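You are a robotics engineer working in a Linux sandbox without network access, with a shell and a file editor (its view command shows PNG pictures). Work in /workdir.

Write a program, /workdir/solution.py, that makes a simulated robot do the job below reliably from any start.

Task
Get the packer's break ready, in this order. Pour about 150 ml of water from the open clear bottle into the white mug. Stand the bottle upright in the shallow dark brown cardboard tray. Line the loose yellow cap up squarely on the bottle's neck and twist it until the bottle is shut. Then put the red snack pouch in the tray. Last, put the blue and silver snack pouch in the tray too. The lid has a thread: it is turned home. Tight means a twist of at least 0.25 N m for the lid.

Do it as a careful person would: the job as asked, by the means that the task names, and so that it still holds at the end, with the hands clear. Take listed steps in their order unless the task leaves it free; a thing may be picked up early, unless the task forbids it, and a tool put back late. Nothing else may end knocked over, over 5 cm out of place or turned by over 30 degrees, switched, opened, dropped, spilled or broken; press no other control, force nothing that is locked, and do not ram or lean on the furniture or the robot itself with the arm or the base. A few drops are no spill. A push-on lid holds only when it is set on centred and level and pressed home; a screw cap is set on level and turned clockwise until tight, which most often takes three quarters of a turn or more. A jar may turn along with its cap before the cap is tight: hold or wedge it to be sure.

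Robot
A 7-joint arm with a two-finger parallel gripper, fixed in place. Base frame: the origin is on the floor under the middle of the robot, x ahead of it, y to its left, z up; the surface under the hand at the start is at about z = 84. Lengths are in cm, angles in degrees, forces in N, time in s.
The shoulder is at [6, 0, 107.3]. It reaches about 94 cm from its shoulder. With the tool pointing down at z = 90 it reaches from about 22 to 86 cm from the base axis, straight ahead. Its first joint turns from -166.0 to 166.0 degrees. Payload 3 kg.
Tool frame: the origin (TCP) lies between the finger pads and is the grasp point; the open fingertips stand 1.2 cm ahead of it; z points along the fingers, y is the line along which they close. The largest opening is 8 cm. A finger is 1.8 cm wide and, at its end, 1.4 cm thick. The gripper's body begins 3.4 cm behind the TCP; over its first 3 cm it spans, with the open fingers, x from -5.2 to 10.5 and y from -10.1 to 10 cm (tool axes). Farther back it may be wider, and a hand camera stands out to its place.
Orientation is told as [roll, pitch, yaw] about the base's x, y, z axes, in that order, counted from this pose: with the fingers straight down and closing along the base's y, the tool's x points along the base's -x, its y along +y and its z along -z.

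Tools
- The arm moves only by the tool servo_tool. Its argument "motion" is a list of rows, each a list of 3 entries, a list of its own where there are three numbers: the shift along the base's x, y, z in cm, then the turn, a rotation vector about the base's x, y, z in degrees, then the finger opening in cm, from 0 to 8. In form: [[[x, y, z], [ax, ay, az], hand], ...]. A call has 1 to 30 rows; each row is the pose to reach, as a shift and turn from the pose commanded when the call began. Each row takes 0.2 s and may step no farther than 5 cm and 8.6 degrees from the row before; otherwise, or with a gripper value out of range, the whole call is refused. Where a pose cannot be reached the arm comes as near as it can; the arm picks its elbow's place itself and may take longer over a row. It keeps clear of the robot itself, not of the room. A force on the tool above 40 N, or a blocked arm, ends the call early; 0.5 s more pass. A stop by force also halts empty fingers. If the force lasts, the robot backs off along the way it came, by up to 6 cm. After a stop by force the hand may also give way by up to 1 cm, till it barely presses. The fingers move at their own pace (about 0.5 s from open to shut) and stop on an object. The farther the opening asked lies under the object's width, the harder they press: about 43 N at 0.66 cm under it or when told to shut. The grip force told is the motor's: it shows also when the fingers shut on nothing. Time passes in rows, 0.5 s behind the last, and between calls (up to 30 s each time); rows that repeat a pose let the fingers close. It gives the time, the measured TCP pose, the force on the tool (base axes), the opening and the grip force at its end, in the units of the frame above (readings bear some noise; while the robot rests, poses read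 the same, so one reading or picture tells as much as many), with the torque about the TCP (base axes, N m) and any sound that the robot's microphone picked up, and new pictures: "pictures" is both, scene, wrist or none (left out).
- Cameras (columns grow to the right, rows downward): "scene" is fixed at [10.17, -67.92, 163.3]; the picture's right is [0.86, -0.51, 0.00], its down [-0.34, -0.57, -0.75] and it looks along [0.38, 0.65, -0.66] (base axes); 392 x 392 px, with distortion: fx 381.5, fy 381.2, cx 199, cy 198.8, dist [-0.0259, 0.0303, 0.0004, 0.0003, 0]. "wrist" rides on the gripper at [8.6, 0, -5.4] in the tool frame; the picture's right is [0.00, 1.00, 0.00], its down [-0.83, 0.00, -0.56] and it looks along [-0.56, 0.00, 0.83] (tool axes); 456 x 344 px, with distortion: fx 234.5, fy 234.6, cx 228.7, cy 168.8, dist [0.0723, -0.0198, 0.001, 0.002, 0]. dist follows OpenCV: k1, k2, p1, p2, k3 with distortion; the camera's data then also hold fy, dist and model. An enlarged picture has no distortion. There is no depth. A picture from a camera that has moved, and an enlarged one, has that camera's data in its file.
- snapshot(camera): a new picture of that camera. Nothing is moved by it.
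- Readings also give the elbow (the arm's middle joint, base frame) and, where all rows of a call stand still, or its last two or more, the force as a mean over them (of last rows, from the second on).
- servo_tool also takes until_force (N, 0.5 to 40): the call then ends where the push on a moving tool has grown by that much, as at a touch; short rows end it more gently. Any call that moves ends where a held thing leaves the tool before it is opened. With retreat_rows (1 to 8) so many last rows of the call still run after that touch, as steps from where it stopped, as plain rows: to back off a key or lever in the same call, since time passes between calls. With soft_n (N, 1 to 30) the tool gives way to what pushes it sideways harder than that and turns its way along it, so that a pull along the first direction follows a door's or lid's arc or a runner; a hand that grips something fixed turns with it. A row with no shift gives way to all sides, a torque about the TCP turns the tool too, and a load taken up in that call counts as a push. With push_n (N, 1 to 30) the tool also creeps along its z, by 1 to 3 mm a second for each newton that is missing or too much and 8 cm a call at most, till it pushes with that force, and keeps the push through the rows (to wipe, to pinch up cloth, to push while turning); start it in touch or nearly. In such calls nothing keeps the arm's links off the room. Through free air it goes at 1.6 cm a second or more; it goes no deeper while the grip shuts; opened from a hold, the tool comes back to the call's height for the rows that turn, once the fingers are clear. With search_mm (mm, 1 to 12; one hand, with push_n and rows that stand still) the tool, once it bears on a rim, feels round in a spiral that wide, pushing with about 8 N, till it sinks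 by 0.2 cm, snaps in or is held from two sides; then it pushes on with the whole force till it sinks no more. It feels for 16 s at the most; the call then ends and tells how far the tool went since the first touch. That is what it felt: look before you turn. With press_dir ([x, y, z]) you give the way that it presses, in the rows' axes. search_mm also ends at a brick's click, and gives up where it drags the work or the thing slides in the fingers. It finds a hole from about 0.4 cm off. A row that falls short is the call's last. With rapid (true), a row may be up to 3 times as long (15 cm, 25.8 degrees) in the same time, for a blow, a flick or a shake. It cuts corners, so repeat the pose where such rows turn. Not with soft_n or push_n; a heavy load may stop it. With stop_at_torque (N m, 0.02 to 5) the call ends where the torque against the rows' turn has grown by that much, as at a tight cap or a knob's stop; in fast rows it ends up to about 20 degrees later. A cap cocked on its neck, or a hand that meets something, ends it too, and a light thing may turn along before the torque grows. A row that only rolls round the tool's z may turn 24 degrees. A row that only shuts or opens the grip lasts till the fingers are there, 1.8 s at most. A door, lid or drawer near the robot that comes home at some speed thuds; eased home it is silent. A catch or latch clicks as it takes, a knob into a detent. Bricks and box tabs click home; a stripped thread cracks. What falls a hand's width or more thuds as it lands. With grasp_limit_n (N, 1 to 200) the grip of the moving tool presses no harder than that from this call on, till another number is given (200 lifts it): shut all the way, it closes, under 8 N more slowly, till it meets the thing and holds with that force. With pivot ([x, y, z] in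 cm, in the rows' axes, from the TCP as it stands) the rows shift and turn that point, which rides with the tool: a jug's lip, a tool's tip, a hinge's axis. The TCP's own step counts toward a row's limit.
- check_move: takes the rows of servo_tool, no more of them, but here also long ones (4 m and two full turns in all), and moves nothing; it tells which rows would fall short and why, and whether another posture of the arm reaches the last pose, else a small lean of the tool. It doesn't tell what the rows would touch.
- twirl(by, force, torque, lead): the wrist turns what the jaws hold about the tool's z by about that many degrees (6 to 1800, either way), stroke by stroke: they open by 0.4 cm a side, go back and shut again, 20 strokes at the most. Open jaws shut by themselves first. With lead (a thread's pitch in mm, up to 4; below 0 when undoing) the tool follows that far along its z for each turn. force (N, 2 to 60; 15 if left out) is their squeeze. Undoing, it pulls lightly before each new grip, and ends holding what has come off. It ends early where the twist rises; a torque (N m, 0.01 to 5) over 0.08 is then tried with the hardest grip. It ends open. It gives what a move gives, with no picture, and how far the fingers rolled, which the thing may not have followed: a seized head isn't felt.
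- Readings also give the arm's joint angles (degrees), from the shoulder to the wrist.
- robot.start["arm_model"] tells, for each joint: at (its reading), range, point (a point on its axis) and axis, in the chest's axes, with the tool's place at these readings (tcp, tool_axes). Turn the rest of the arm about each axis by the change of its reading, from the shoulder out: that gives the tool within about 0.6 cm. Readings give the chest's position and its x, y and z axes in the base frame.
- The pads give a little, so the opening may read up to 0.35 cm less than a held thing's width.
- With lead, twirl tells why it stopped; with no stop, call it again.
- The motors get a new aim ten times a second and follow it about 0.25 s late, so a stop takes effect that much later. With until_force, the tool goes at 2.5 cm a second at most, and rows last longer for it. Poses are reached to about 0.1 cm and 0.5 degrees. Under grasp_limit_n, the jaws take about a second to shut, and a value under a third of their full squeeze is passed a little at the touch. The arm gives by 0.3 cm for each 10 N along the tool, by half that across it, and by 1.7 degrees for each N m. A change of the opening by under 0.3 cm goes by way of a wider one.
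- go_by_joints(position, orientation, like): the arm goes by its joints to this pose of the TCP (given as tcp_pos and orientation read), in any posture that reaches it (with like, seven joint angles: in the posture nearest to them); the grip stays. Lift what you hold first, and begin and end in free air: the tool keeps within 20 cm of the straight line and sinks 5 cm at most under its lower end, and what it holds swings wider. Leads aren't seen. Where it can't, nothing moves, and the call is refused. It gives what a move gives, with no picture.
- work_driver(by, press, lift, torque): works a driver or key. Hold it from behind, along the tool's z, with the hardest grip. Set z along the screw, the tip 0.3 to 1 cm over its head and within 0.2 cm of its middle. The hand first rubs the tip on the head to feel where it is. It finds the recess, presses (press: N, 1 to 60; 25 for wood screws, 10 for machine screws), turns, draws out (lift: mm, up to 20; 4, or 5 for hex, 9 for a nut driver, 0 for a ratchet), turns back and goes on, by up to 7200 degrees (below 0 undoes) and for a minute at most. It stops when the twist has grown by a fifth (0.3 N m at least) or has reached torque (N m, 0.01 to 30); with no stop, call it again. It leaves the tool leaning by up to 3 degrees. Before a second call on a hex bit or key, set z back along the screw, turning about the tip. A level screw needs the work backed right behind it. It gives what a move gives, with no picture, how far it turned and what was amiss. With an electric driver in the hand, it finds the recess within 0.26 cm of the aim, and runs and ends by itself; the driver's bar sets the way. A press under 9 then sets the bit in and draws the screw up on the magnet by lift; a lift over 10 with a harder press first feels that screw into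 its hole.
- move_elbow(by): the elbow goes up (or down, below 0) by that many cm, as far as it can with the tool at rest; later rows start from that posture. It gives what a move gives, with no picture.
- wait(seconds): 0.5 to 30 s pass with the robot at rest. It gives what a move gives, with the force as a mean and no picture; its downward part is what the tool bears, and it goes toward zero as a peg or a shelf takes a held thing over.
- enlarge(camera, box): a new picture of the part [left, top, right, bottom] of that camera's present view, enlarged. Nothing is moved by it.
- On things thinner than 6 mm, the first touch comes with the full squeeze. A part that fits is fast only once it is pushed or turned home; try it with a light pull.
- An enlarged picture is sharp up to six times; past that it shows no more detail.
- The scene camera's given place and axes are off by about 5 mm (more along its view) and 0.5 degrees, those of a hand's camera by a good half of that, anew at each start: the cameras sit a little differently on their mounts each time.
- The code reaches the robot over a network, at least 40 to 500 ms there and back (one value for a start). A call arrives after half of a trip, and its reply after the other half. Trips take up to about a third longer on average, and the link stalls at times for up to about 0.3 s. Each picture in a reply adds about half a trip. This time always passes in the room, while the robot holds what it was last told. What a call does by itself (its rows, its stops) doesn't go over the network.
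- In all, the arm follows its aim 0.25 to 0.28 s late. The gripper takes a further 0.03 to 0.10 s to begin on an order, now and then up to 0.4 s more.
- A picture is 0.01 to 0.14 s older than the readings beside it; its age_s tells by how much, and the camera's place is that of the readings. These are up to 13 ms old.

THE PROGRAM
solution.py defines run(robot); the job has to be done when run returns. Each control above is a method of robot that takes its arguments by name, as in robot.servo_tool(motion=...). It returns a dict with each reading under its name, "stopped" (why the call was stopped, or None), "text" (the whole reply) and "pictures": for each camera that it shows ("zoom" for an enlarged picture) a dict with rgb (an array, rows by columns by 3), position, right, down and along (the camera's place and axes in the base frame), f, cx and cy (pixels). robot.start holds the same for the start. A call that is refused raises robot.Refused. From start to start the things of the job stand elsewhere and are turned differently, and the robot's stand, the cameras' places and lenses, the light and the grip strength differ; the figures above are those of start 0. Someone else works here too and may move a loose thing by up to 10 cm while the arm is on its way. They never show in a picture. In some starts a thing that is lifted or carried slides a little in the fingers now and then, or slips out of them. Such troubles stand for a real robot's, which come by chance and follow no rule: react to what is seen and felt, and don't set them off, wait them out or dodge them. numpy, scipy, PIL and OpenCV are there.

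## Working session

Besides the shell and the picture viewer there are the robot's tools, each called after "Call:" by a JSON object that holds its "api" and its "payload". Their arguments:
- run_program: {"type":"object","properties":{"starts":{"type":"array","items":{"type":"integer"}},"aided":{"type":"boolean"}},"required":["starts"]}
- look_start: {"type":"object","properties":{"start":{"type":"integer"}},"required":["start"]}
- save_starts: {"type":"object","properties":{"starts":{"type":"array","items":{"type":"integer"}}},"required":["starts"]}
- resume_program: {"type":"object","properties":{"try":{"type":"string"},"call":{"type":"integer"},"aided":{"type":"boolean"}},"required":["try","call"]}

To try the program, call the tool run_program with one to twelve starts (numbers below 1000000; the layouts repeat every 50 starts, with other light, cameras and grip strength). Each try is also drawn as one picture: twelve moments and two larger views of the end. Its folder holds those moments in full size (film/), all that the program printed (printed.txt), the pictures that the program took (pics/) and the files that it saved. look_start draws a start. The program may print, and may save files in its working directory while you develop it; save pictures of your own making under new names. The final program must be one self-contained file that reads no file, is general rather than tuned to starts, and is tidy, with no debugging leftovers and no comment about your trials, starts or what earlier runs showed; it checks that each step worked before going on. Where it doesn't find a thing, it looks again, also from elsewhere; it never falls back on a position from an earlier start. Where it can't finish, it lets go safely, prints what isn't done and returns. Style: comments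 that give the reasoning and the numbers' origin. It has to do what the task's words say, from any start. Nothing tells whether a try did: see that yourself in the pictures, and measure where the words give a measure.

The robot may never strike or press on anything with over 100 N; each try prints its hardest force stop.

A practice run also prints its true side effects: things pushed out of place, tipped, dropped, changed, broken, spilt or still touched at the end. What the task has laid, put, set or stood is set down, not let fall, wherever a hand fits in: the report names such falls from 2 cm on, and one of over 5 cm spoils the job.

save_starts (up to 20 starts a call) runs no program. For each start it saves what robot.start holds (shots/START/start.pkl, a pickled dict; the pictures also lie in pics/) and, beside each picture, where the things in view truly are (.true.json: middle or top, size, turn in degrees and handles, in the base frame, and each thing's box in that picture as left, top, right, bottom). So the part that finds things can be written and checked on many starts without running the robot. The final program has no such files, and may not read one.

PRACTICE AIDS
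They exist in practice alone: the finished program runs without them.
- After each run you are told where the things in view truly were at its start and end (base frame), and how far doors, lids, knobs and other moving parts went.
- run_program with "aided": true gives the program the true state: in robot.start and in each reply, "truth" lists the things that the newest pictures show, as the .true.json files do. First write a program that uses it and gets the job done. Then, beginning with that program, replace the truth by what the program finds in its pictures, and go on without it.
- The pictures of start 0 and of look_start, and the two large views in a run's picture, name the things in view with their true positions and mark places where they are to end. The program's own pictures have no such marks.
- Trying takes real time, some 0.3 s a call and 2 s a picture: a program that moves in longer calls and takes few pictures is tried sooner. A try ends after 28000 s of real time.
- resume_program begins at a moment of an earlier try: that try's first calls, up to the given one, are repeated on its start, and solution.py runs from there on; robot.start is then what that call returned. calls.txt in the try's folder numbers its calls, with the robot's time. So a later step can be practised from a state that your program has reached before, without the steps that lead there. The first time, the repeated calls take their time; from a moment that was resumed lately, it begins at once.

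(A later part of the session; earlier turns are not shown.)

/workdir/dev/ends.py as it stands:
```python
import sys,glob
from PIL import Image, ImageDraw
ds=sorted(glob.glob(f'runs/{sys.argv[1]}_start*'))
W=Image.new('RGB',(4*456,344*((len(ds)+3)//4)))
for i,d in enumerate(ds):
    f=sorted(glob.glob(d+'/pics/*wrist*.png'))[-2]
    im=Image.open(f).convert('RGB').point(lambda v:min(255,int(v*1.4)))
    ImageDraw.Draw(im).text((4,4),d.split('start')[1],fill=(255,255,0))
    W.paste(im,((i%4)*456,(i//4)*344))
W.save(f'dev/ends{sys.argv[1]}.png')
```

View /workdir/runs/045_start9914/film.png

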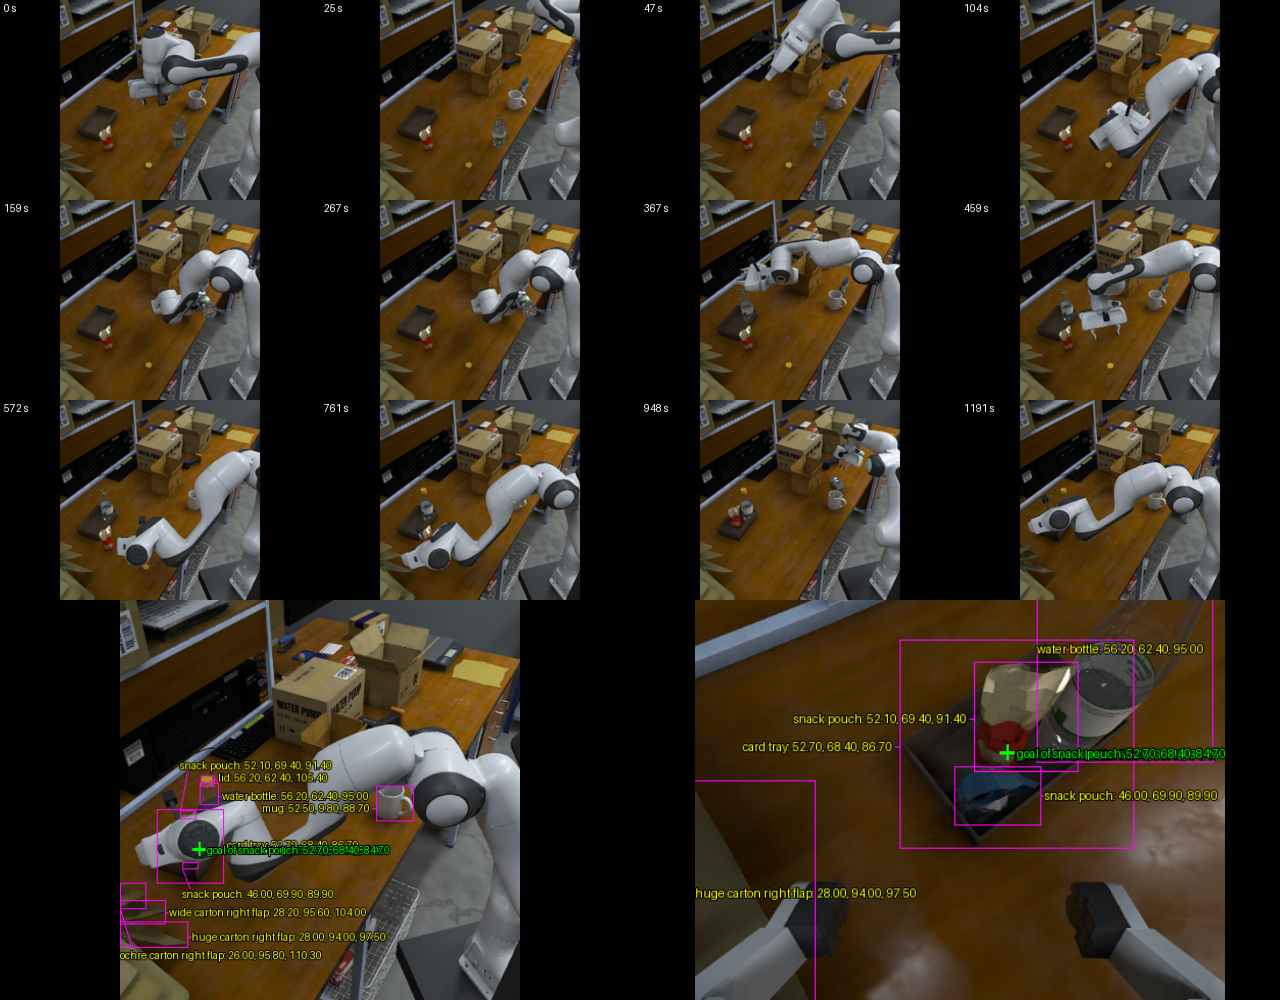

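Call:
{"api": "run_program", "payload": {"starts": [44101,318905,62458,905311,127616,730820,8873,551226,264031,699985]}}

```text
start 44101: the program ran to its end; ended at 689 s after 341 calls; force stops 0; side effects: none; picture: runs/046_start44101/film.png
truly, at the start (base frame, cm): water bottle middle [31.7, 22.5, 94.6], turned 96.0 degrees; mug middle [28.2, 33.7, 88.7], turned -129.0 degrees; card tray inside top [70.4, 59.9, 84.4], turned 100.0 degrees; snack pouch middle [45.4, 42.4, 91.1], turned 80.0 degrees; card tray middle [70.4, 59.9, 86.7], turned 100.0 degrees; snack pouch middle [44.4, 28.2, 89.5], turned 132.0 degrees
truly, at the end (base frame, cm): water bottle middle [66.9, 65.4, 95.0], turned 17.0 degrees; mug middle [28.2, 33.7, 88.7], turned -129.0 degrees; card tray inside top [70.3, 59.9, 84.4], turned 99.0 degrees; snack pouch middle [70.4, 58.8, 91.4], turned 177.0 degrees; card tray middle [70.3, 59.9, 86.7], turned 99.0 degrees; snack pouch middle [68.4, 52.9, 89.9], turned 145.0 degrees; lid middle [66.9, 65.4, 105.4], turned 173.0 degrees; small carton left flap middle [73.4, 24.9, 99.0], turned to 108.0 degrees (shut 0.0, open 110.0); huge carton right flap middle [31.5, 90.4, 97.5], turned to 241.0 degrees (shut 0.0, open 150.0); wide carton right flap middle [31.7, 92.1, 104.0], turned to 226.2 degrees (shut 0.0, open 150.0); ochre carton right flap middle [29.6, 92.3, 110.3], turned to 217.2 degrees (shut 0.0, open 150.0)
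truly, parts that move: small carton front flap turns from 0 (shut) to 110 (open) degrees: 104 at the start, 104 to 104 on the way, 104 at the end; small carton left flap turns from 0 (shut) to 110 (open) degrees: 108 at the start, 108 to 108 on the way, 108 at the end; huge carton right flap turns from 0 (shut) to 150 (open) degrees: 241 at the start, 241 to 241 on the way, 241 at the end; wide carton right flap turns from 0 (shut) to 150 (open) degrees: 226.2 at the start, 226.2 to 226.2 on the way, 226.2 at the end; ochre carton right flap turns from 0 (shut) to 150 (open) degrees: 217.2 at the start, 217.2 to 217.2 on the way, 217.2 at the end; large carton right flap turns from 0 (shut) to 150 (open) degrees: 214.3 at the start, 214.3 to 214.3 on the way, 214.3 at the end; small carton right flap turns from 0 (shut) to 110 (open) degrees: 98 at the start, 98 to 98 on the way, 98 at the end; small carton back flap turns from 0 (shut) to 110 (open) degrees: 102 at the start, 102 to 102 on the way, 102 at the end
Poured 147 ml, by weight.
Turned the cap home with 0.33 N m.
The break is ready.

start 318905: the program ran to its end; ended at 754 s after 287 calls; force stops 0; side effects: none; picture: runs/046_start318905/film.png
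truly, at the start (base frame, cm): water bottle middle [28.0, 32.5, 94.6], turned 127.0 degrees; mug middle [56.3, 28.8, 88.7], turned 65.0 degrees; card tray inside top [48.9, 46.9, 84.4], turned -134.0 degrees; snack pouch middle [58.5, 65.1, 91.1], turned 75.0 degrees; card tray middle [48.9, 46.9, 86.7], turned -134.0 degrees; snack pouch middle [36.7, 28.4, 89.5], turned 1.0 degrees; lid middle [22.6, 43.8, 84.6], turned -45.0 degrees
truly, at the end (base frame, cm): water bottle middle [46.6, 40.4, 95.0], turned 113.0 degrees; mug middle [56.3, 28.8, 88.7], turned 65.0 degrees; card tray inside top [48.9, 46.9, 84.4], turned -134.0 degrees; snack pouch middle [47.0, 48.8, 91.4], turned 25.0 degrees; card tray middle [48.9, 46.9, 86.7], turned -134.0 degrees; snack pouch middle [54.1, 48.5, 89.9], turned -73.0 degrees; lid middle [46.6, 40.4, 105.4], turned 73.0 degrees; huge carton right flap middle [31.5, 90.4, 97.5], turned to 241.0 degrees (shut 0.0, open 150.0); wide carton right flap middle [31.7, 92.1, 104.0], turned to 226.2 degrees (shut 0.0, open 150.0); ochre carton right flap middle [29.6, 92.3, 110.3], turned to 217.2 degrees (shut 0.0, open 150.0); large carton right flap middle [28.3, 94.2, 113.9], turned to 214.3 degrees (shut 0.0, open 150.0); tall carton right flap middle [26.5, 95.8, 117.8], turned to 213.3 degrees (shut 0.0, open 150.0)
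truly, parts that move: small carton front flap turns from 0 (shut) to 110 (open) degrees: 104 at the start, 104 to 104 on the way, 104 at the end; small carton left flap turns from 0 (shut) to 110 (open) degrees: 108 at the start, 108 to 108 on the way, 108 at the end; small carton back flap turns from 0 (shut) to 110 (open) degrees: 102 at the start, 102 to 102 on the way, 102 at the end; ochre carton right flap turns from 0 (shut) to 150 (open) degrees: 217.2 at the start, 217.2 to 217.2 on the way, 217.2 at the end; wide carton right flap turns from 0 (shut) to 150 (open) degrees: 226.2 at the start, 226.2 to 226.2 on the way, 226.2 at the end; huge carton right flap turns from 0 (shut) to 150 (open) degrees: 241 at the start, 241 to 241 on the way, 241 at the end; large carton right flap turns from 0 (shut) to 150 (open) degrees: 214.3 at the start, 214.3 to 214.3 on the way, 214.3 at the end; tall carton right flap turns from 0 (shut) to 150 (open) degrees: 213.3 at the start, 213.3 to 213.3 on the way, 213.3 at the end
Poured 154 ml, by weight.
Turned the cap home with 0.33 N m.
The break is ready.

start 62458: the program ran to its end; ended at 692 s after 324 calls; force stops 0; side effects: none; picture: runs/046_start62458/film.png
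truly, at the start (base frame, cm): water bottle middle [49.4, 39.5, 94.6], turned -156.0 degrees; mug middle [44.0, 2.9, 88.7], turned 46.0 degrees; card tray inside top [85.9, 24.8, 84.4], turned 31.0 degrees; snack pouch middle [62.6, 40.7, 91.1], turned 59.0 degrees; card tray middle [85.9, 24.8, 86.7], turned 31.0 degrees; snack pouch middle [29.7, 23.0, 89.5], turned 55.0 degrees; lid middle [37.0, 55.0, 84.6], turned -90.0 degrees
truly, at the end (base frame, cm): water bottle middle [81.8, 18.9, 95.0], turned -138.0 degrees; card tray inside top [85.8, 24.6, 84.4], turned 30.0 degrees; snack pouch middle [85.8, 28.0, 91.4], turned 46.0 degrees; card tray middle [85.8, 24.6, 86.7], turned 30.0 degrees; snack pouch middle [78.6, 23.9, 89.9], turned 48.0 degrees; lid middle [81.8, 18.9, 105.4], turned -7.0 degrees; small carton left flap middle [59.5, 5.7, 99.0], turned to 108.0 degrees (shut 0.0, open 110.0); ctrl key middle [91.8, 4.8, 85.7], slid to -0.0 (shut 0.0, open 0.3); small carton back flap middle [66.2, -3.5, 99.5], turned to 102.0 degrees (shut 0.0, open 110.0); shift key middle [93.7, 4.0, 85.7], slid to -0.0 (shut 0.0, open 0.3); caps key middle [95.6, 4.5, 85.7], slid to -0.0 (shut 0.0, open 0.3); alt key middle [91.8, 1.9, 85.7], slid to -0.0 (shut 0.0, open 0.3); tab key middle [97.5, 4.8, 85.7], slid to -0.0 (shut 0.0, open 0.3); tick key middle [99.4, 5.2, 85.7], slid to -0.0 (shut 0.0, open 0.3)
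truly, parts that move: medium carton left flap turns from 0 (shut) to 132 (open) degrees: 132 at the start, 132 to 132 on the way, 132 at the end; small carton right flap turns from 0 (shut) to 110 (open) degrees: 98 at the start, 98 to 98 on the way, 98 at the end; small carton front flap turns from 0 (shut) to 110 (open) degrees: 104 at the start, 104 to 104 on the way, 104 at the end; small carton back flap turns from 0 (shut) to 110 (open) degrees: 102 at the start, 102 to 102 on the way, 102 at the end; small carton left flap turns from 0 (shut) to 110 (open) degrees: 108 at the start, 108 to 108 on the way, 108 at the end; ctrl key slides from 0 (shut) to 3 (open) mm: -0 at the start, -0 to -0 on the way, -0 at the end; shift key slides from 0 (shut) to 3 (open) mm: -0 at the start, -0 to -0 on the way, -0 at the end; caps key slides from 0 (shut) to 3 (open) mm: -0 at the start, -0 to -0 on the way, -0 at the end
Trouble: the bottle has slid in the fingers
Poured 145 ml, by weight.
Turned the cap home with 0.33 N m.
The break is ready.

start 905311: the program ran to its end; ended at 708 s after 335 calls; force stops 0; side effects: none; picture: runs/046_start905311/film.png
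truly, at the start (base frame, cm): water bottle middle [33.4, 33.4, 94.6], turned 176.0 degrees; mug middle [49.4, 23.1, 88.7], turned 9.0 degrees; card tray inside top [66.2, 55.7, 84.4], turned -26.0 degrees; snack pouch middle [47.3, 55.0, 91.1], turned -30.0 degrees; card tray middle [66.2, 55.7, 86.7], turned -26.0 degrees; snack pouch middle [59.5, -4.2, 89.5], turned -167.0 degrees; small carton left flap middle [69.9, 21.4, 99.0], turned to 108.0 degrees (shut 0.0, open 110.0); small carton front flap middle [71.6, 10.0, 99.5], turned to 104.0 degrees (shut 0.0, open 110.0)
truly, at the end (base frame, cm): water bottle middle [58.9, 56.1, 95.0], turned -73.0 degrees; mug middle [49.4, 23.1, 88.7], turned 9.0 degrees; card tray inside top [65.8, 55.7, 84.4], turned -28.0 degrees; snack pouch middle [70.7, 55.5, 91.4], turned -4.0 degrees; card tray middle [65.8, 55.7, 86.7], turned -28.0 degrees; snack pouch middle [69.9, 50.0, 89.9], turned 164.0 degrees; lid middle [58.9, 56.1, 105.4], turned 157.0 degrees; small carton left flap middle [69.9, 21.4, 99.0], turned to 108.0 degrees (shut 0.0, open 110.0); small carton back flap middle [81.1, 19.6, 99.5], turned to 102.0 degrees (shut 0.0, open 110.0); small carton front flap middle [71.6, 10.0, 99.5], turned to 104.0 degrees (shut 0.0, open 110.0); small carton middle [76.4, 14.8, 90.2], turned -45.0 degrees; small carton right flap middle [82.5, 8.7, 99.1], turned to 98.0 degrees (shut 0.0, open 110.0); ctrl key middle [93.4, 43.5, 85.7], slid to -0.0 (shut 0.0, open 0.3); alt key middle [95.4, 41.5, 85.7], slid to -0.0 (shut 0.0, open 0.3); shift key middle [95.2, 44.4, 85.7], slid to -0.0 (shut 0.0, open 0.3); caps key middle [96.2, 46.1, 85.7], slid to -0.0 (shut 0.0, open 0.3)
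truly, parts that move: small carton left flap turns from 0 (shut) to 110 (open) degrees: 108 at the start, 108 to 108 on the way, 108 at the end; small carton front flap turns from 0 (shut) to 110 (open) degrees: 104 at the start, 104 to 104 on the way, 104 at the end; small carton back flap turns from 0 (shut) to 110 (open) degrees: 102 at the start, 102 to 102 on the way, 102 at the end; small carton right flap turns from 0 (shut) to 110 (open) degrees: 98 at the start, 98 to 98 on the way, 98 at the end; alt key slides from 0 (shut) to 3 (open) mm: -0 at the start, -0 to -0 on the way, -0 at the end; ctrl key slides from 0 (shut) to 3 (open) mm: -0 at the start, -0 to -0 on the way, -0 at the end; ochre carton right flap turns from 0 (shut) to 150 (open) degrees: 217.2 at the start, 217.2 to 217.2 on the way, 217.2 at the end; wide carton right flap turns from 0 (shut) to 150 (open) degrees: 226.2 at the start, 226.2 to 226.2 on the way, 226.2 at the end
Poured 151 ml, by weight.
Turned the cap home with 0.3 N m.
The break is ready.

start 127616: the program ran to its end; ended at 774 s after 306 calls; force stops 0; side effects: none; picture: runs/046_start127616/film.png
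truly, at the start (base frame, cm): water bottle middle [18.1, 37.5, 94.6], turned 161.0 degrees; mug middle [37.0, 47.9, 88.7], turned -104.0 degrees; card tray inside top [19.2, 82.0, 84.4], turned 3.0 degrees; snack pouch middle [18.3, 58.4, 91.1], turned 43.0 degrees; card tray middle [19.2, 82.0, 86.7], turned 3.0 degrees; snack pouch middle [58.7, 27.8, 89.5], turned 149.0 degrees
truly, at the end (base frame, cm): water bottle middle [25.8, 79.7, 95.0], turned 102.0 degrees; mug middle [37.0, 47.9, 88.7], turned -104.0 degrees; card tray inside top [19.2, 81.9, 84.4], turned 3.0 degrees; snack pouch middle [18.4, 82.5, 91.4], turned 105.0 degrees; card tray middle [19.2, 81.9, 86.7], turned 3.0 degrees; snack pouch middle [13.1, 79.5, 89.9], turned 74.0 degrees; lid middle [25.8, 79.7, 105.4], turned -45.0 degrees; wide carton right flap middle [-22.7, 77.5, 104.0], turned to 226.2 degrees (shut 0.0, open 150.0); huge carton right flap middle [-21.7, 76.2, 97.5], turned to 241.0 degrees (shut 0.0, open 150.0); ochre carton right flap middle [-24.4, 76.1, 110.3], turned to 217.2 degrees (shut 0.0, open 150.0); large carton right flap middle [-26.6, 76.6, 113.9], turned to 214.3 degrees (shut 0.0, open 150.0); tall carton right flap middle [-29.0, 76.5, 117.8], turned to 213.3 degrees (shut 0.0, open 150.0)
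truly, parts that move: small carton front flap turns from 0 (shut) to 110 (open) degrees: 104 at the start, 104 to 104 on the way, 104 at the end; small carton left flap turns from 0 (shut) to 110 (open) degrees: 108 at the start, 108 to 108 on the way, 108 at the end; small carton back flap turns from 0 (shut) to 110 (open) degrees: 102 at the start, 102 to 102 on the way, 102 at the end; small carton right flap turns from 0 (shut) to 110 (open) degrees: 98 at the start, 98 to 98 on the way, 98 at the end; ctrl key slides from 0 (shut) to 3 (open) mm: -0 at the start, -0 to -0 on the way, -0 at the end; shift key slides from 0 (shut) to 3 (open) mm: -0 at the start, -0 to -0 on the way, -0 at the end; caps key slides from 0 (shut) to 3 (open) mm: -0 at the start, -0 to -0 on the way, -0 at the end; tab key slides from 0 (shut) to 3 (open) mm: -0 at the start, -0 to -0 on the way, -0 at the end
Poured 153 ml, by weight.
Turned the cap home with 0.33 N m.
The break is ready.

start 730820: the program ran to its end; ended at 791 s after 331 calls; force stops 0; side effects: none; picture: runs/046_start730820/film.png
truly, at the start (base frame, cm): water bottle middle [26.0, 37.6, 94.6], turned 155.0 degrees; mug middle [40.7, 23.5, 88.7], turned 164.0 degrees; card tray inside top [63.0, 64.7, 84.4], turned 175.0 degrees; snack pouch middle [19.9, 65.0, 91.1], turned 52.0 degrees; card tray middle [63.0, 64.7, 86.7], turned 175.0 degrees; snack pouch middle [48.0, 13.6, 89.5], turned -66.0 degrees; small carton left flap middle [59.2, 32.0, 99.0], turned to 108.0 degrees (shut 0.0, open 110.0); small carton front flap middle [61.0, 20.6, 99.5], turned to 104.0 degrees (shut 0.0, open 110.0); small carton back flap middle [70.5, 30.2, 99.5], turned to 102.0 degrees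 (shut 0.0, open 110.0)
truly, at the end (base frame, cm): water bottle middle [68.7, 61.5, 95.0], turned -174.0 degrees; mug middle [40.7, 23.5, 88.7], turned 164.0 degrees; card tray inside top [63.0, 64.8, 84.4], turned 174.0 degrees; snack pouch middle [59.0, 68.0, 91.4], turned 134.0 degrees; card tray middle [63.0, 64.8, 86.7], turned 174.0 degrees; snack pouch middle [56.8, 62.8, 89.9], turned -45.0 degrees; lid middle [68.7, 61.5, 105.4], turned -80.0 degrees; small carton left flap middle [59.2, 32.0, 99.0], turned to 108.0 degrees (shut 0.0, open 110.0); small carton back flap middle [70.5, 30.2, 99.5], turned to 102.0 degrees (shut 0.0, open 110.0); ctrl key middle [82.7, 54.1, 85.7], slid to -0.0 (shut 0.0, open 0.3); shift key middle [84.6, 55.0, 85.7], slid to -0.0 (shut 0.0, open 0.3); caps key middle [85.6, 56.7, 85.7], slid to -0.0 (shut 0.0, open 0.3); alt key middle [84.8, 52.1, 85.7], slid to -0.0 (shut 0.0, open 0.3); small carton front flap middle [61.0, 20.6, 99.5], turned to 104.0 degrees (shut 0.0, open 110.0); tab key middle [86.8, 58.2, 85.7], slid to -0.0 (shut 0.0, open 0.3); small carton middle [65.8, 25.5, 90.2], turned -45.0 degrees
truly, parts that move: small carton left flap turns from 0 (shut) to 110 (open) degrees: 108 at the start, 108 to 108 on the way, 108 at the end; small carton front flap turns from 0 (shut) to 110 (open) degrees: 104 at the start, 104 to 104 on the way, 104 at the end; small carton back flap turns from 0 (shut) to 110 (open) degrees: 102 at the start, 102 to 102 on the way, 102 at the end; small carton right flap turns from 0 (shut) to 110 (open) degrees: 98 at the start, 98 to 98 on the way, 98 at the end; ctrl key slides from 0 (shut) to 3 (open) mm: -0 at the start, -0 to -0 on the way, -0 at the end; alt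 key slides from 0 (shut) to 3 (open) mm: -0 at the start, -0 to -0 on the way, -0 at the end; shift key slides from 0 (shut) to 3 (open) mm: -0 at the start, -0 to -0 on the way, -0 at the end; caps key slides from 0 (shut) to 3 (open) mm: -0 at the start, -0 to -0 on the way, -0 at the end
Poured 157 ml, by weight.
Turned the cap home with 0.33 N m.
The break is ready.

start 8873: the program ran to its end; ended at 606 s after 285 calls; force stops 0; side effects: none; picture: runs/046_start8873/film.png
truly, at the start (base frame, cm): water bottle middle [45.7, 37.1, 94.6], turned -55.0 degrees; mug middle [48.8, 8.5, 88.7], turned -55.0 degrees; card tray inside top [59.1, 54.2, 84.4], turned 90.0 degrees; snack pouch middle [40.1, 61.9, 91.1], turned -72.0 degrees; card tray middle [59.1, 54.2, 86.7], turned 90.0 degrees; snack pouch middle [55.8, 16.0, 89.5], turned -151.0 degrees; small carton left flap middle [73.4, 24.9, 99.0], turned to 108.0 degrees (shut 0.0, open 110.0); small carton front flap middle [75.1, 13.6, 99.5], turned to 104.0 degrees (shut 0.0, open 110.0)
truly, at the end (base frame, cm): water bottle middle [62.2, 47.5, 95.0], turned -20.0 degrees; mug middle [48.8, 8.5, 88.7], turned -55.0 degrees; card tray inside top [59.3, 53.9, 84.4], turned 89.0 degrees; snack pouch middle [56.4, 59.1, 91.4], turned -72.0 degrees; card tray middle [59.3, 53.9, 86.7], turned 89.0 degrees; snack pouch middle [56.2, 48.1, 89.9], turned -90.0 degrees; huge carton right flap middle [31.5, 90.4, 97.5], turned to 241.0 degrees (shut 0.0, open 150.0); small carton left flap middle [73.4, 24.9, 99.0], turned to 108.0 degrees (shut 0.0, open 110.0)
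truly, parts that move: small carton left flap turns from 0 (shut) to 110 (open) degrees: 108 at the start, 108 to 108 on the way, 108 at the end; small carton front flap turns from 0 (shut) to 110 (open) degrees: 104 at the start, 104 to 104 on the way, 104 at the end; small carton back flap turns from 0 (shut) to 110 (open) degrees: 102 at the start, 102 to 102 on the way, 102 at the end; small carton right flap turns from 0 (shut) to 110 (open) degrees: 98 at the start, 98 to 98 on the way, 98 at the end; huge carton right flap turns from 0 (shut) to 150 (open) degrees: 241 at the start, 241 to 241 on the way, 241 at the end; ctrl key slides from 0 (shut) to 3 (open) mm: -0 at the start, -0 to -0 on the way, -0 at the end; shift key slides from 0 (shut) to 3 (open) mm: -0 at the start, -0 to -0 on the way, -0 at the end; alt key slides from 0 (shut) to 3 (open) mm: -0 at the start, -0 to -0 on the way, -0 at the end
Poured 146 ml, by weight.
Turned the cap home with 0.33 N m.
The break is ready.

start 551226: the program ran to its end; ended at 639 s after 291 calls; force stops 0; side effects: none; picture: runs/046_start551226/film.png
truly, at the start (base frame, cm): water bottle middle [28.2, 50.0, 94.6], turned -74.0 degrees; mug middle [42.5, 27.8, 88.7], turned -3.0 degrees; card tray inside top [69.0, 48.5, 84.4], turned 92.0 degrees; snack pouch middle [53.0, 66.8, 91.1], turned -125.0 degrees; card tray middle [69.0, 48.5, 86.7], turned 92.0 degrees; snack pouch middle [47.3, 10.7, 89.5], turned -106.0 degrees; small carton front flap middle [75.1, 13.6, 99.5], turned to 104.0 degrees (shut 0.0, open 110.0); small carton left flap middle [73.4, 24.9, 99.0], turned to 108.0 degrees (shut 0.0, open 110.0)
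truly, at the end (base frame, cm): water bottle middle [72.4, 42.2, 95.0], turned 103.0 degrees; mug middle [42.5, 27.8, 88.7], turned -3.0 degrees; card tray inside top [69.3, 48.4, 84.4], turned 92.0 degrees; snack pouch middle [67.0, 46.1, 91.4], turned -153.0 degrees; card tray middle [69.3, 48.4, 86.7], turned 92.0 degrees; snack pouch middle [66.0, 54.2, 89.9], turned 58.0 degrees; lid middle [72.5, 42.2, 105.4], turned 178.0 degrees; small carton left flap middle [73.4, 24.9, 99.0], turned to 108.0 degrees (shut 0.0, open 110.0); huge carton right flap middle [31.5, 90.4, 97.5], turned to 241.0 degrees (shut 0.0, open 150.0); small carton back flap middle [84.6, 23.1, 99.5], turned to 102.0 degrees (shut 0.0, open 110.0); wide carton right flap middle [31.7, 92.1, 104.0], turned to 226.2 degrees (shut 0.0, open 150.0)
truly, parts that move: small carton front flap turns from 0 (shut) to 110 (open) degrees: 104 at the start, 104 to 104 on the way, 104 at the end; small carton left flap turns from 0 (shut) to 110 (open) degrees: 108 at the start, 108 to 108 on the way, 108 at the end; small carton right flap turns from 0 (shut) to 110 (open) degrees: 98 at the start, 98 to 98 on the way, 98 at the end; small carton back flap turns from 0 (shut) to 110 (open) degrees: 102 at the start, 102 to 102 on the way, 102 at the end; huge carton right flap turns from 0 (shut) to 150 (open) degrees: 241 at the start, 241 to 241 on the way, 241 at the end; wide carton right flap turns from 0 (shut) to 150 (open) degrees: 226.2 at the start, 226.2 to 226.2 on the way, 226.2 at the end; ochre carton right flap turns from 0 (shut) to 150 (open) degrees: 217.2 at the start, 217.2 to 217.2 on the way, 217.2 at the end; ctrl key slides from 0 (shut) to 3 (open) mm: -0 at the start,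 -0 to -0 on the way, -0 at the end
Poured 151 ml, by weight.
Turned the cap home with 0.33 N m.
The break is ready.

start 264031: the program ran to its end; ended at 750 s after 311 calls; force stops 0; side effects: none; picture: runs/046_start264031/film.png
truly, at the start (base frame, cm): water bottle middle [31.3, 29.6, 94.6], turned 168.0 degrees; mug middle [47.5, 15.9, 88.7], turned -130.0 degrees; card tray inside top [42.0, 49.6, 84.4], turned 45.0 degrees; snack pouch middle [38.1, 66.3, 91.1], turned -147.0 degrees; card tray middle [42.0, 49.6, 86.7], turned 45.0 degrees; snack pouch middle [59.9, 9.3, 89.5], turned 169.0 degrees; small carton left flap middle [69.9, 28.4, 99.0], turned to 108.0 degrees (shut 0.0, open 110.0)
truly, at the end (base frame, cm): water bottle middle [35.2, 47.4, 95.0], turned 137.0 degrees; mug middle [47.5, 15.9, 88.7], turned -130.0 degrees; card tray inside top [41.7, 49.7, 84.4], turned 43.0 degrees; snack pouch middle [42.4, 54.9, 91.4], turned -99.0 degrees; card tray middle [41.7, 49.7, 86.7], turned 43.0 degrees; snack pouch middle [45.8, 50.1, 89.9], turned -170.0 degrees; lid middle [35.2, 47.4, 105.4], turned 16.0 degrees; small carton front flap middle [71.6, 17.1, 99.5], turned to 104.0 degrees (shut 0.0, open 110.0); small carton back flap middle [81.1, 26.7, 99.5], turned to 102.0 degrees (shut 0.0, open 110.0); small carton middle [76.4, 21.9, 90.2], turned -45.0 degrees
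truly, parts that move: small carton left flap turns from 0 (shut) to 110 (open) degrees: 108 at the start, 108 to 108 on the way, 108 at the end; small carton front flap turns from 0 (shut) to 110 (open) degrees: 104 at the start, 104 to 104 on the way, 104 at the end; small carton back flap turns from 0 (shut) to 110 (open) degrees: 102 at the start, 102 to 102 on the way, 102 at the end; small carton right flap turns from 0 (shut) to 110 (open) degrees: 98 at the start, 98 to 98 on the way, 98 at the end; ochre carton right flap turns from 0 (shut) to 150 (open) degrees: 217.2 at the start, 217.2 to 217.2 on the way, 217.2 at the end; wide carton right flap turns from 0 (shut) to 150 (open) degrees: 226.2 at the start, 226.2 to 226.2 on the way, 226.2 at the end; huge carton right flap turns from 0 (shut) to 150 (open) degrees: 241 at the start, 241 to 241 on the way, 241 at the end; wide carton front flap turns from 0 (shut) to 150 (open) degrees: 221.2 at the start, 221.2 to 221.2 on the way, 221.2 at the end
Poured 155 ml, by weight.
Turned the cap home with 0.3 N m.
The break is ready.

start 699985: the program ran to its end; ended at 697 s after 308 calls; force stops 0; side effects: none; picture: runs/046_start699985/film.png
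truly, at the start (base frame, cm): water bottle middle [18.0, 36.8, 94.6], turned -29.0 degrees; mug middle [26.4, 45.4, 88.7], turned 54.0 degrees; snack pouch middle [38.9, 73.5, 91.1], turned 9.0 degrees; card tray middle [59.4, 61.7, 86.7], turned 54.0 degrees; snack pouch middle [37.3, 22.0, 89.5], turned -65.0 degrees; lid middle [1.4, 50.9, 84.6], turned -45.0 degrees; small carton left flap middle [52.2, 32.0, 99.0], turned to 108.0 degrees (shut 0.0, open 110.0)
truly, at the end (base frame, cm): water bottle middle [64.7, 64.6, 95.0], turned -6.0 degrees; mug middle [26.4, 45.4, 88.7], turned 54.0 degrees; snack pouch middle [56.5, 63.1, 91.4], turned -107.0 degrees; card tray middle [59.3, 61.5, 86.7], turned 53.0 degrees; snack pouch middle [58.3, 57.3, 89.9], turned -168.0 degrees; small carton left flap middle [52.2, 32.0, 99.0], turned to 108.0 degrees (shut 0.0, open 110.0); small carton back flap middle [63.4, 30.2, 99.5], turned to 102.0 degrees (shut 0.0, open 110.0); small carton front flap middle [53.9, 20.6, 99.5], turned to 104.0 degrees (shut 0.0, open 110.0); small carton middle [58.7, 25.5, 90.2], turned -45.0 degrees; small carton right flap middle [64.8, 19.3, 99.1], turned to 98.0 degrees (shut 0.0, open 110.0); ctrl key middle [75.7, 54.1, 85.7], slid to -0.0 (shut 0.0, open 0.3); alt key middle [77.7, 52.1, 85.7], slid to -0.0 (shut 0.0, open 0.3); shift key middle [77.5, 55.0, 85.7], slid to -0.0 (shut 0.0, open 0.3); z key middle [79.7, 52.8, 85.7], slid to -0.0 (shut 0.0, open 0.3); caps key middle [78.5, 56.7, 85.7], slid to -0.0 (shut 0.0, open 0.3); x key middle [81.1, 51.5, 85.7], slid to -0.0 (shut 0.0, open 0.3)
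truly, parts that move: small carton left flap turns from 0 (shut) to 110 (open) degrees: 108 at the start, 108 to 108 on the way, 108 at the end; small carton front flap turns from 0 (shut) to 110 (open) degrees: 104 at the start, 104 to 104 on the way, 104 at the end; small carton right flap turns from 0 (shut) to 110 (open) degrees: 98 at the start, 98 to 98 on the way, 98 at the end; small carton back flap turns from 0 (shut) to 110 (open) degrees: 102 at the start, 102 to 102 on the way, 102 at the end; ochre carton right flap turns from 0 (shut) to 150 (open) degrees: 217.2 at the start, 217.2 to 217.2 on the way, 217.2 at the end; huge carton right flap turns from 0 (shut) to 150 (open) degrees: 241 at the start, 241 to 241 on the way, 241 at the end; wide carton right flap turns from 0 (shut) to 150 (open) degrees: 226.2 at the start, 226.2 to 226.2 on the way, 226.2 at the end; large carton right flap turns from 0 (shut) to 150 (open) degrees: 214.3 at the start, 214.3 to 214.3 on the way, 214.3 at the end
Poured 162 ml, by weight.
Turned the cap home with 0.33 N m.
The break is ready.
```

```bash
cd /workdir; cp solution.py dev/solution_1011.py; cmp solution.py runs/046_start8873/solution.py && echo "tested file = final file"; grep -n "open(\|truth\|imwrite\|\.save(\|pickle" solution.py; python3 dev/ends.py 046; python3 dev/t_level.py 046 44101 318905 62458 905311 127616 730820 8873 551226 264031 699985
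```

```text
tested file = final file
44101 pic 169 elev 48 mug [29.3 35.1] level 4.60
318905 pic 200 elev 62 mug [55.5 27.2] level 4.60
62458 no view
905311 no view
127616 no view
730820 pic 347 elev 50 mug [42.5 23. ] level 5.00
8873 pic 286 elev 64 mug [47.7  9.7] level 4.60
551226 pic 297 elev 53 mug [40.6 27.9] level 4.80
264031 pic 324 elev 49 mug [48.6 17.2] level 4.75
699985 no view
```

View /workdir/dev/ends046.png

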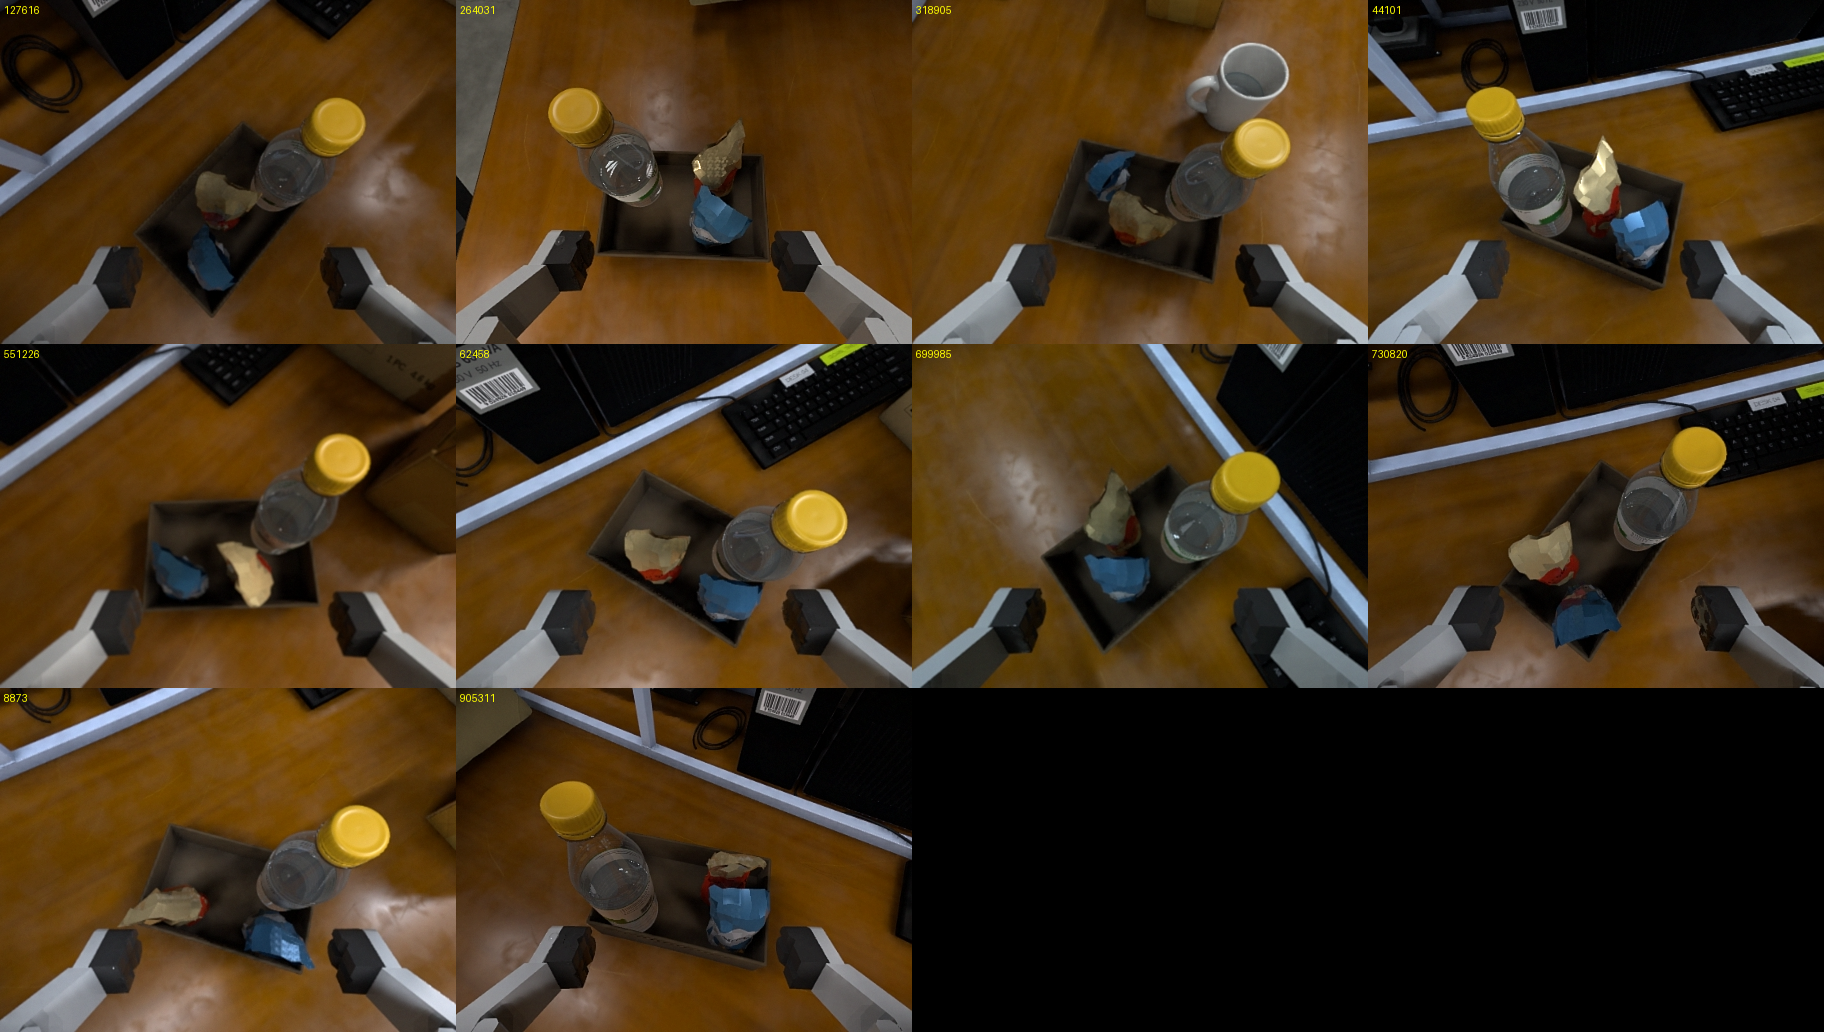

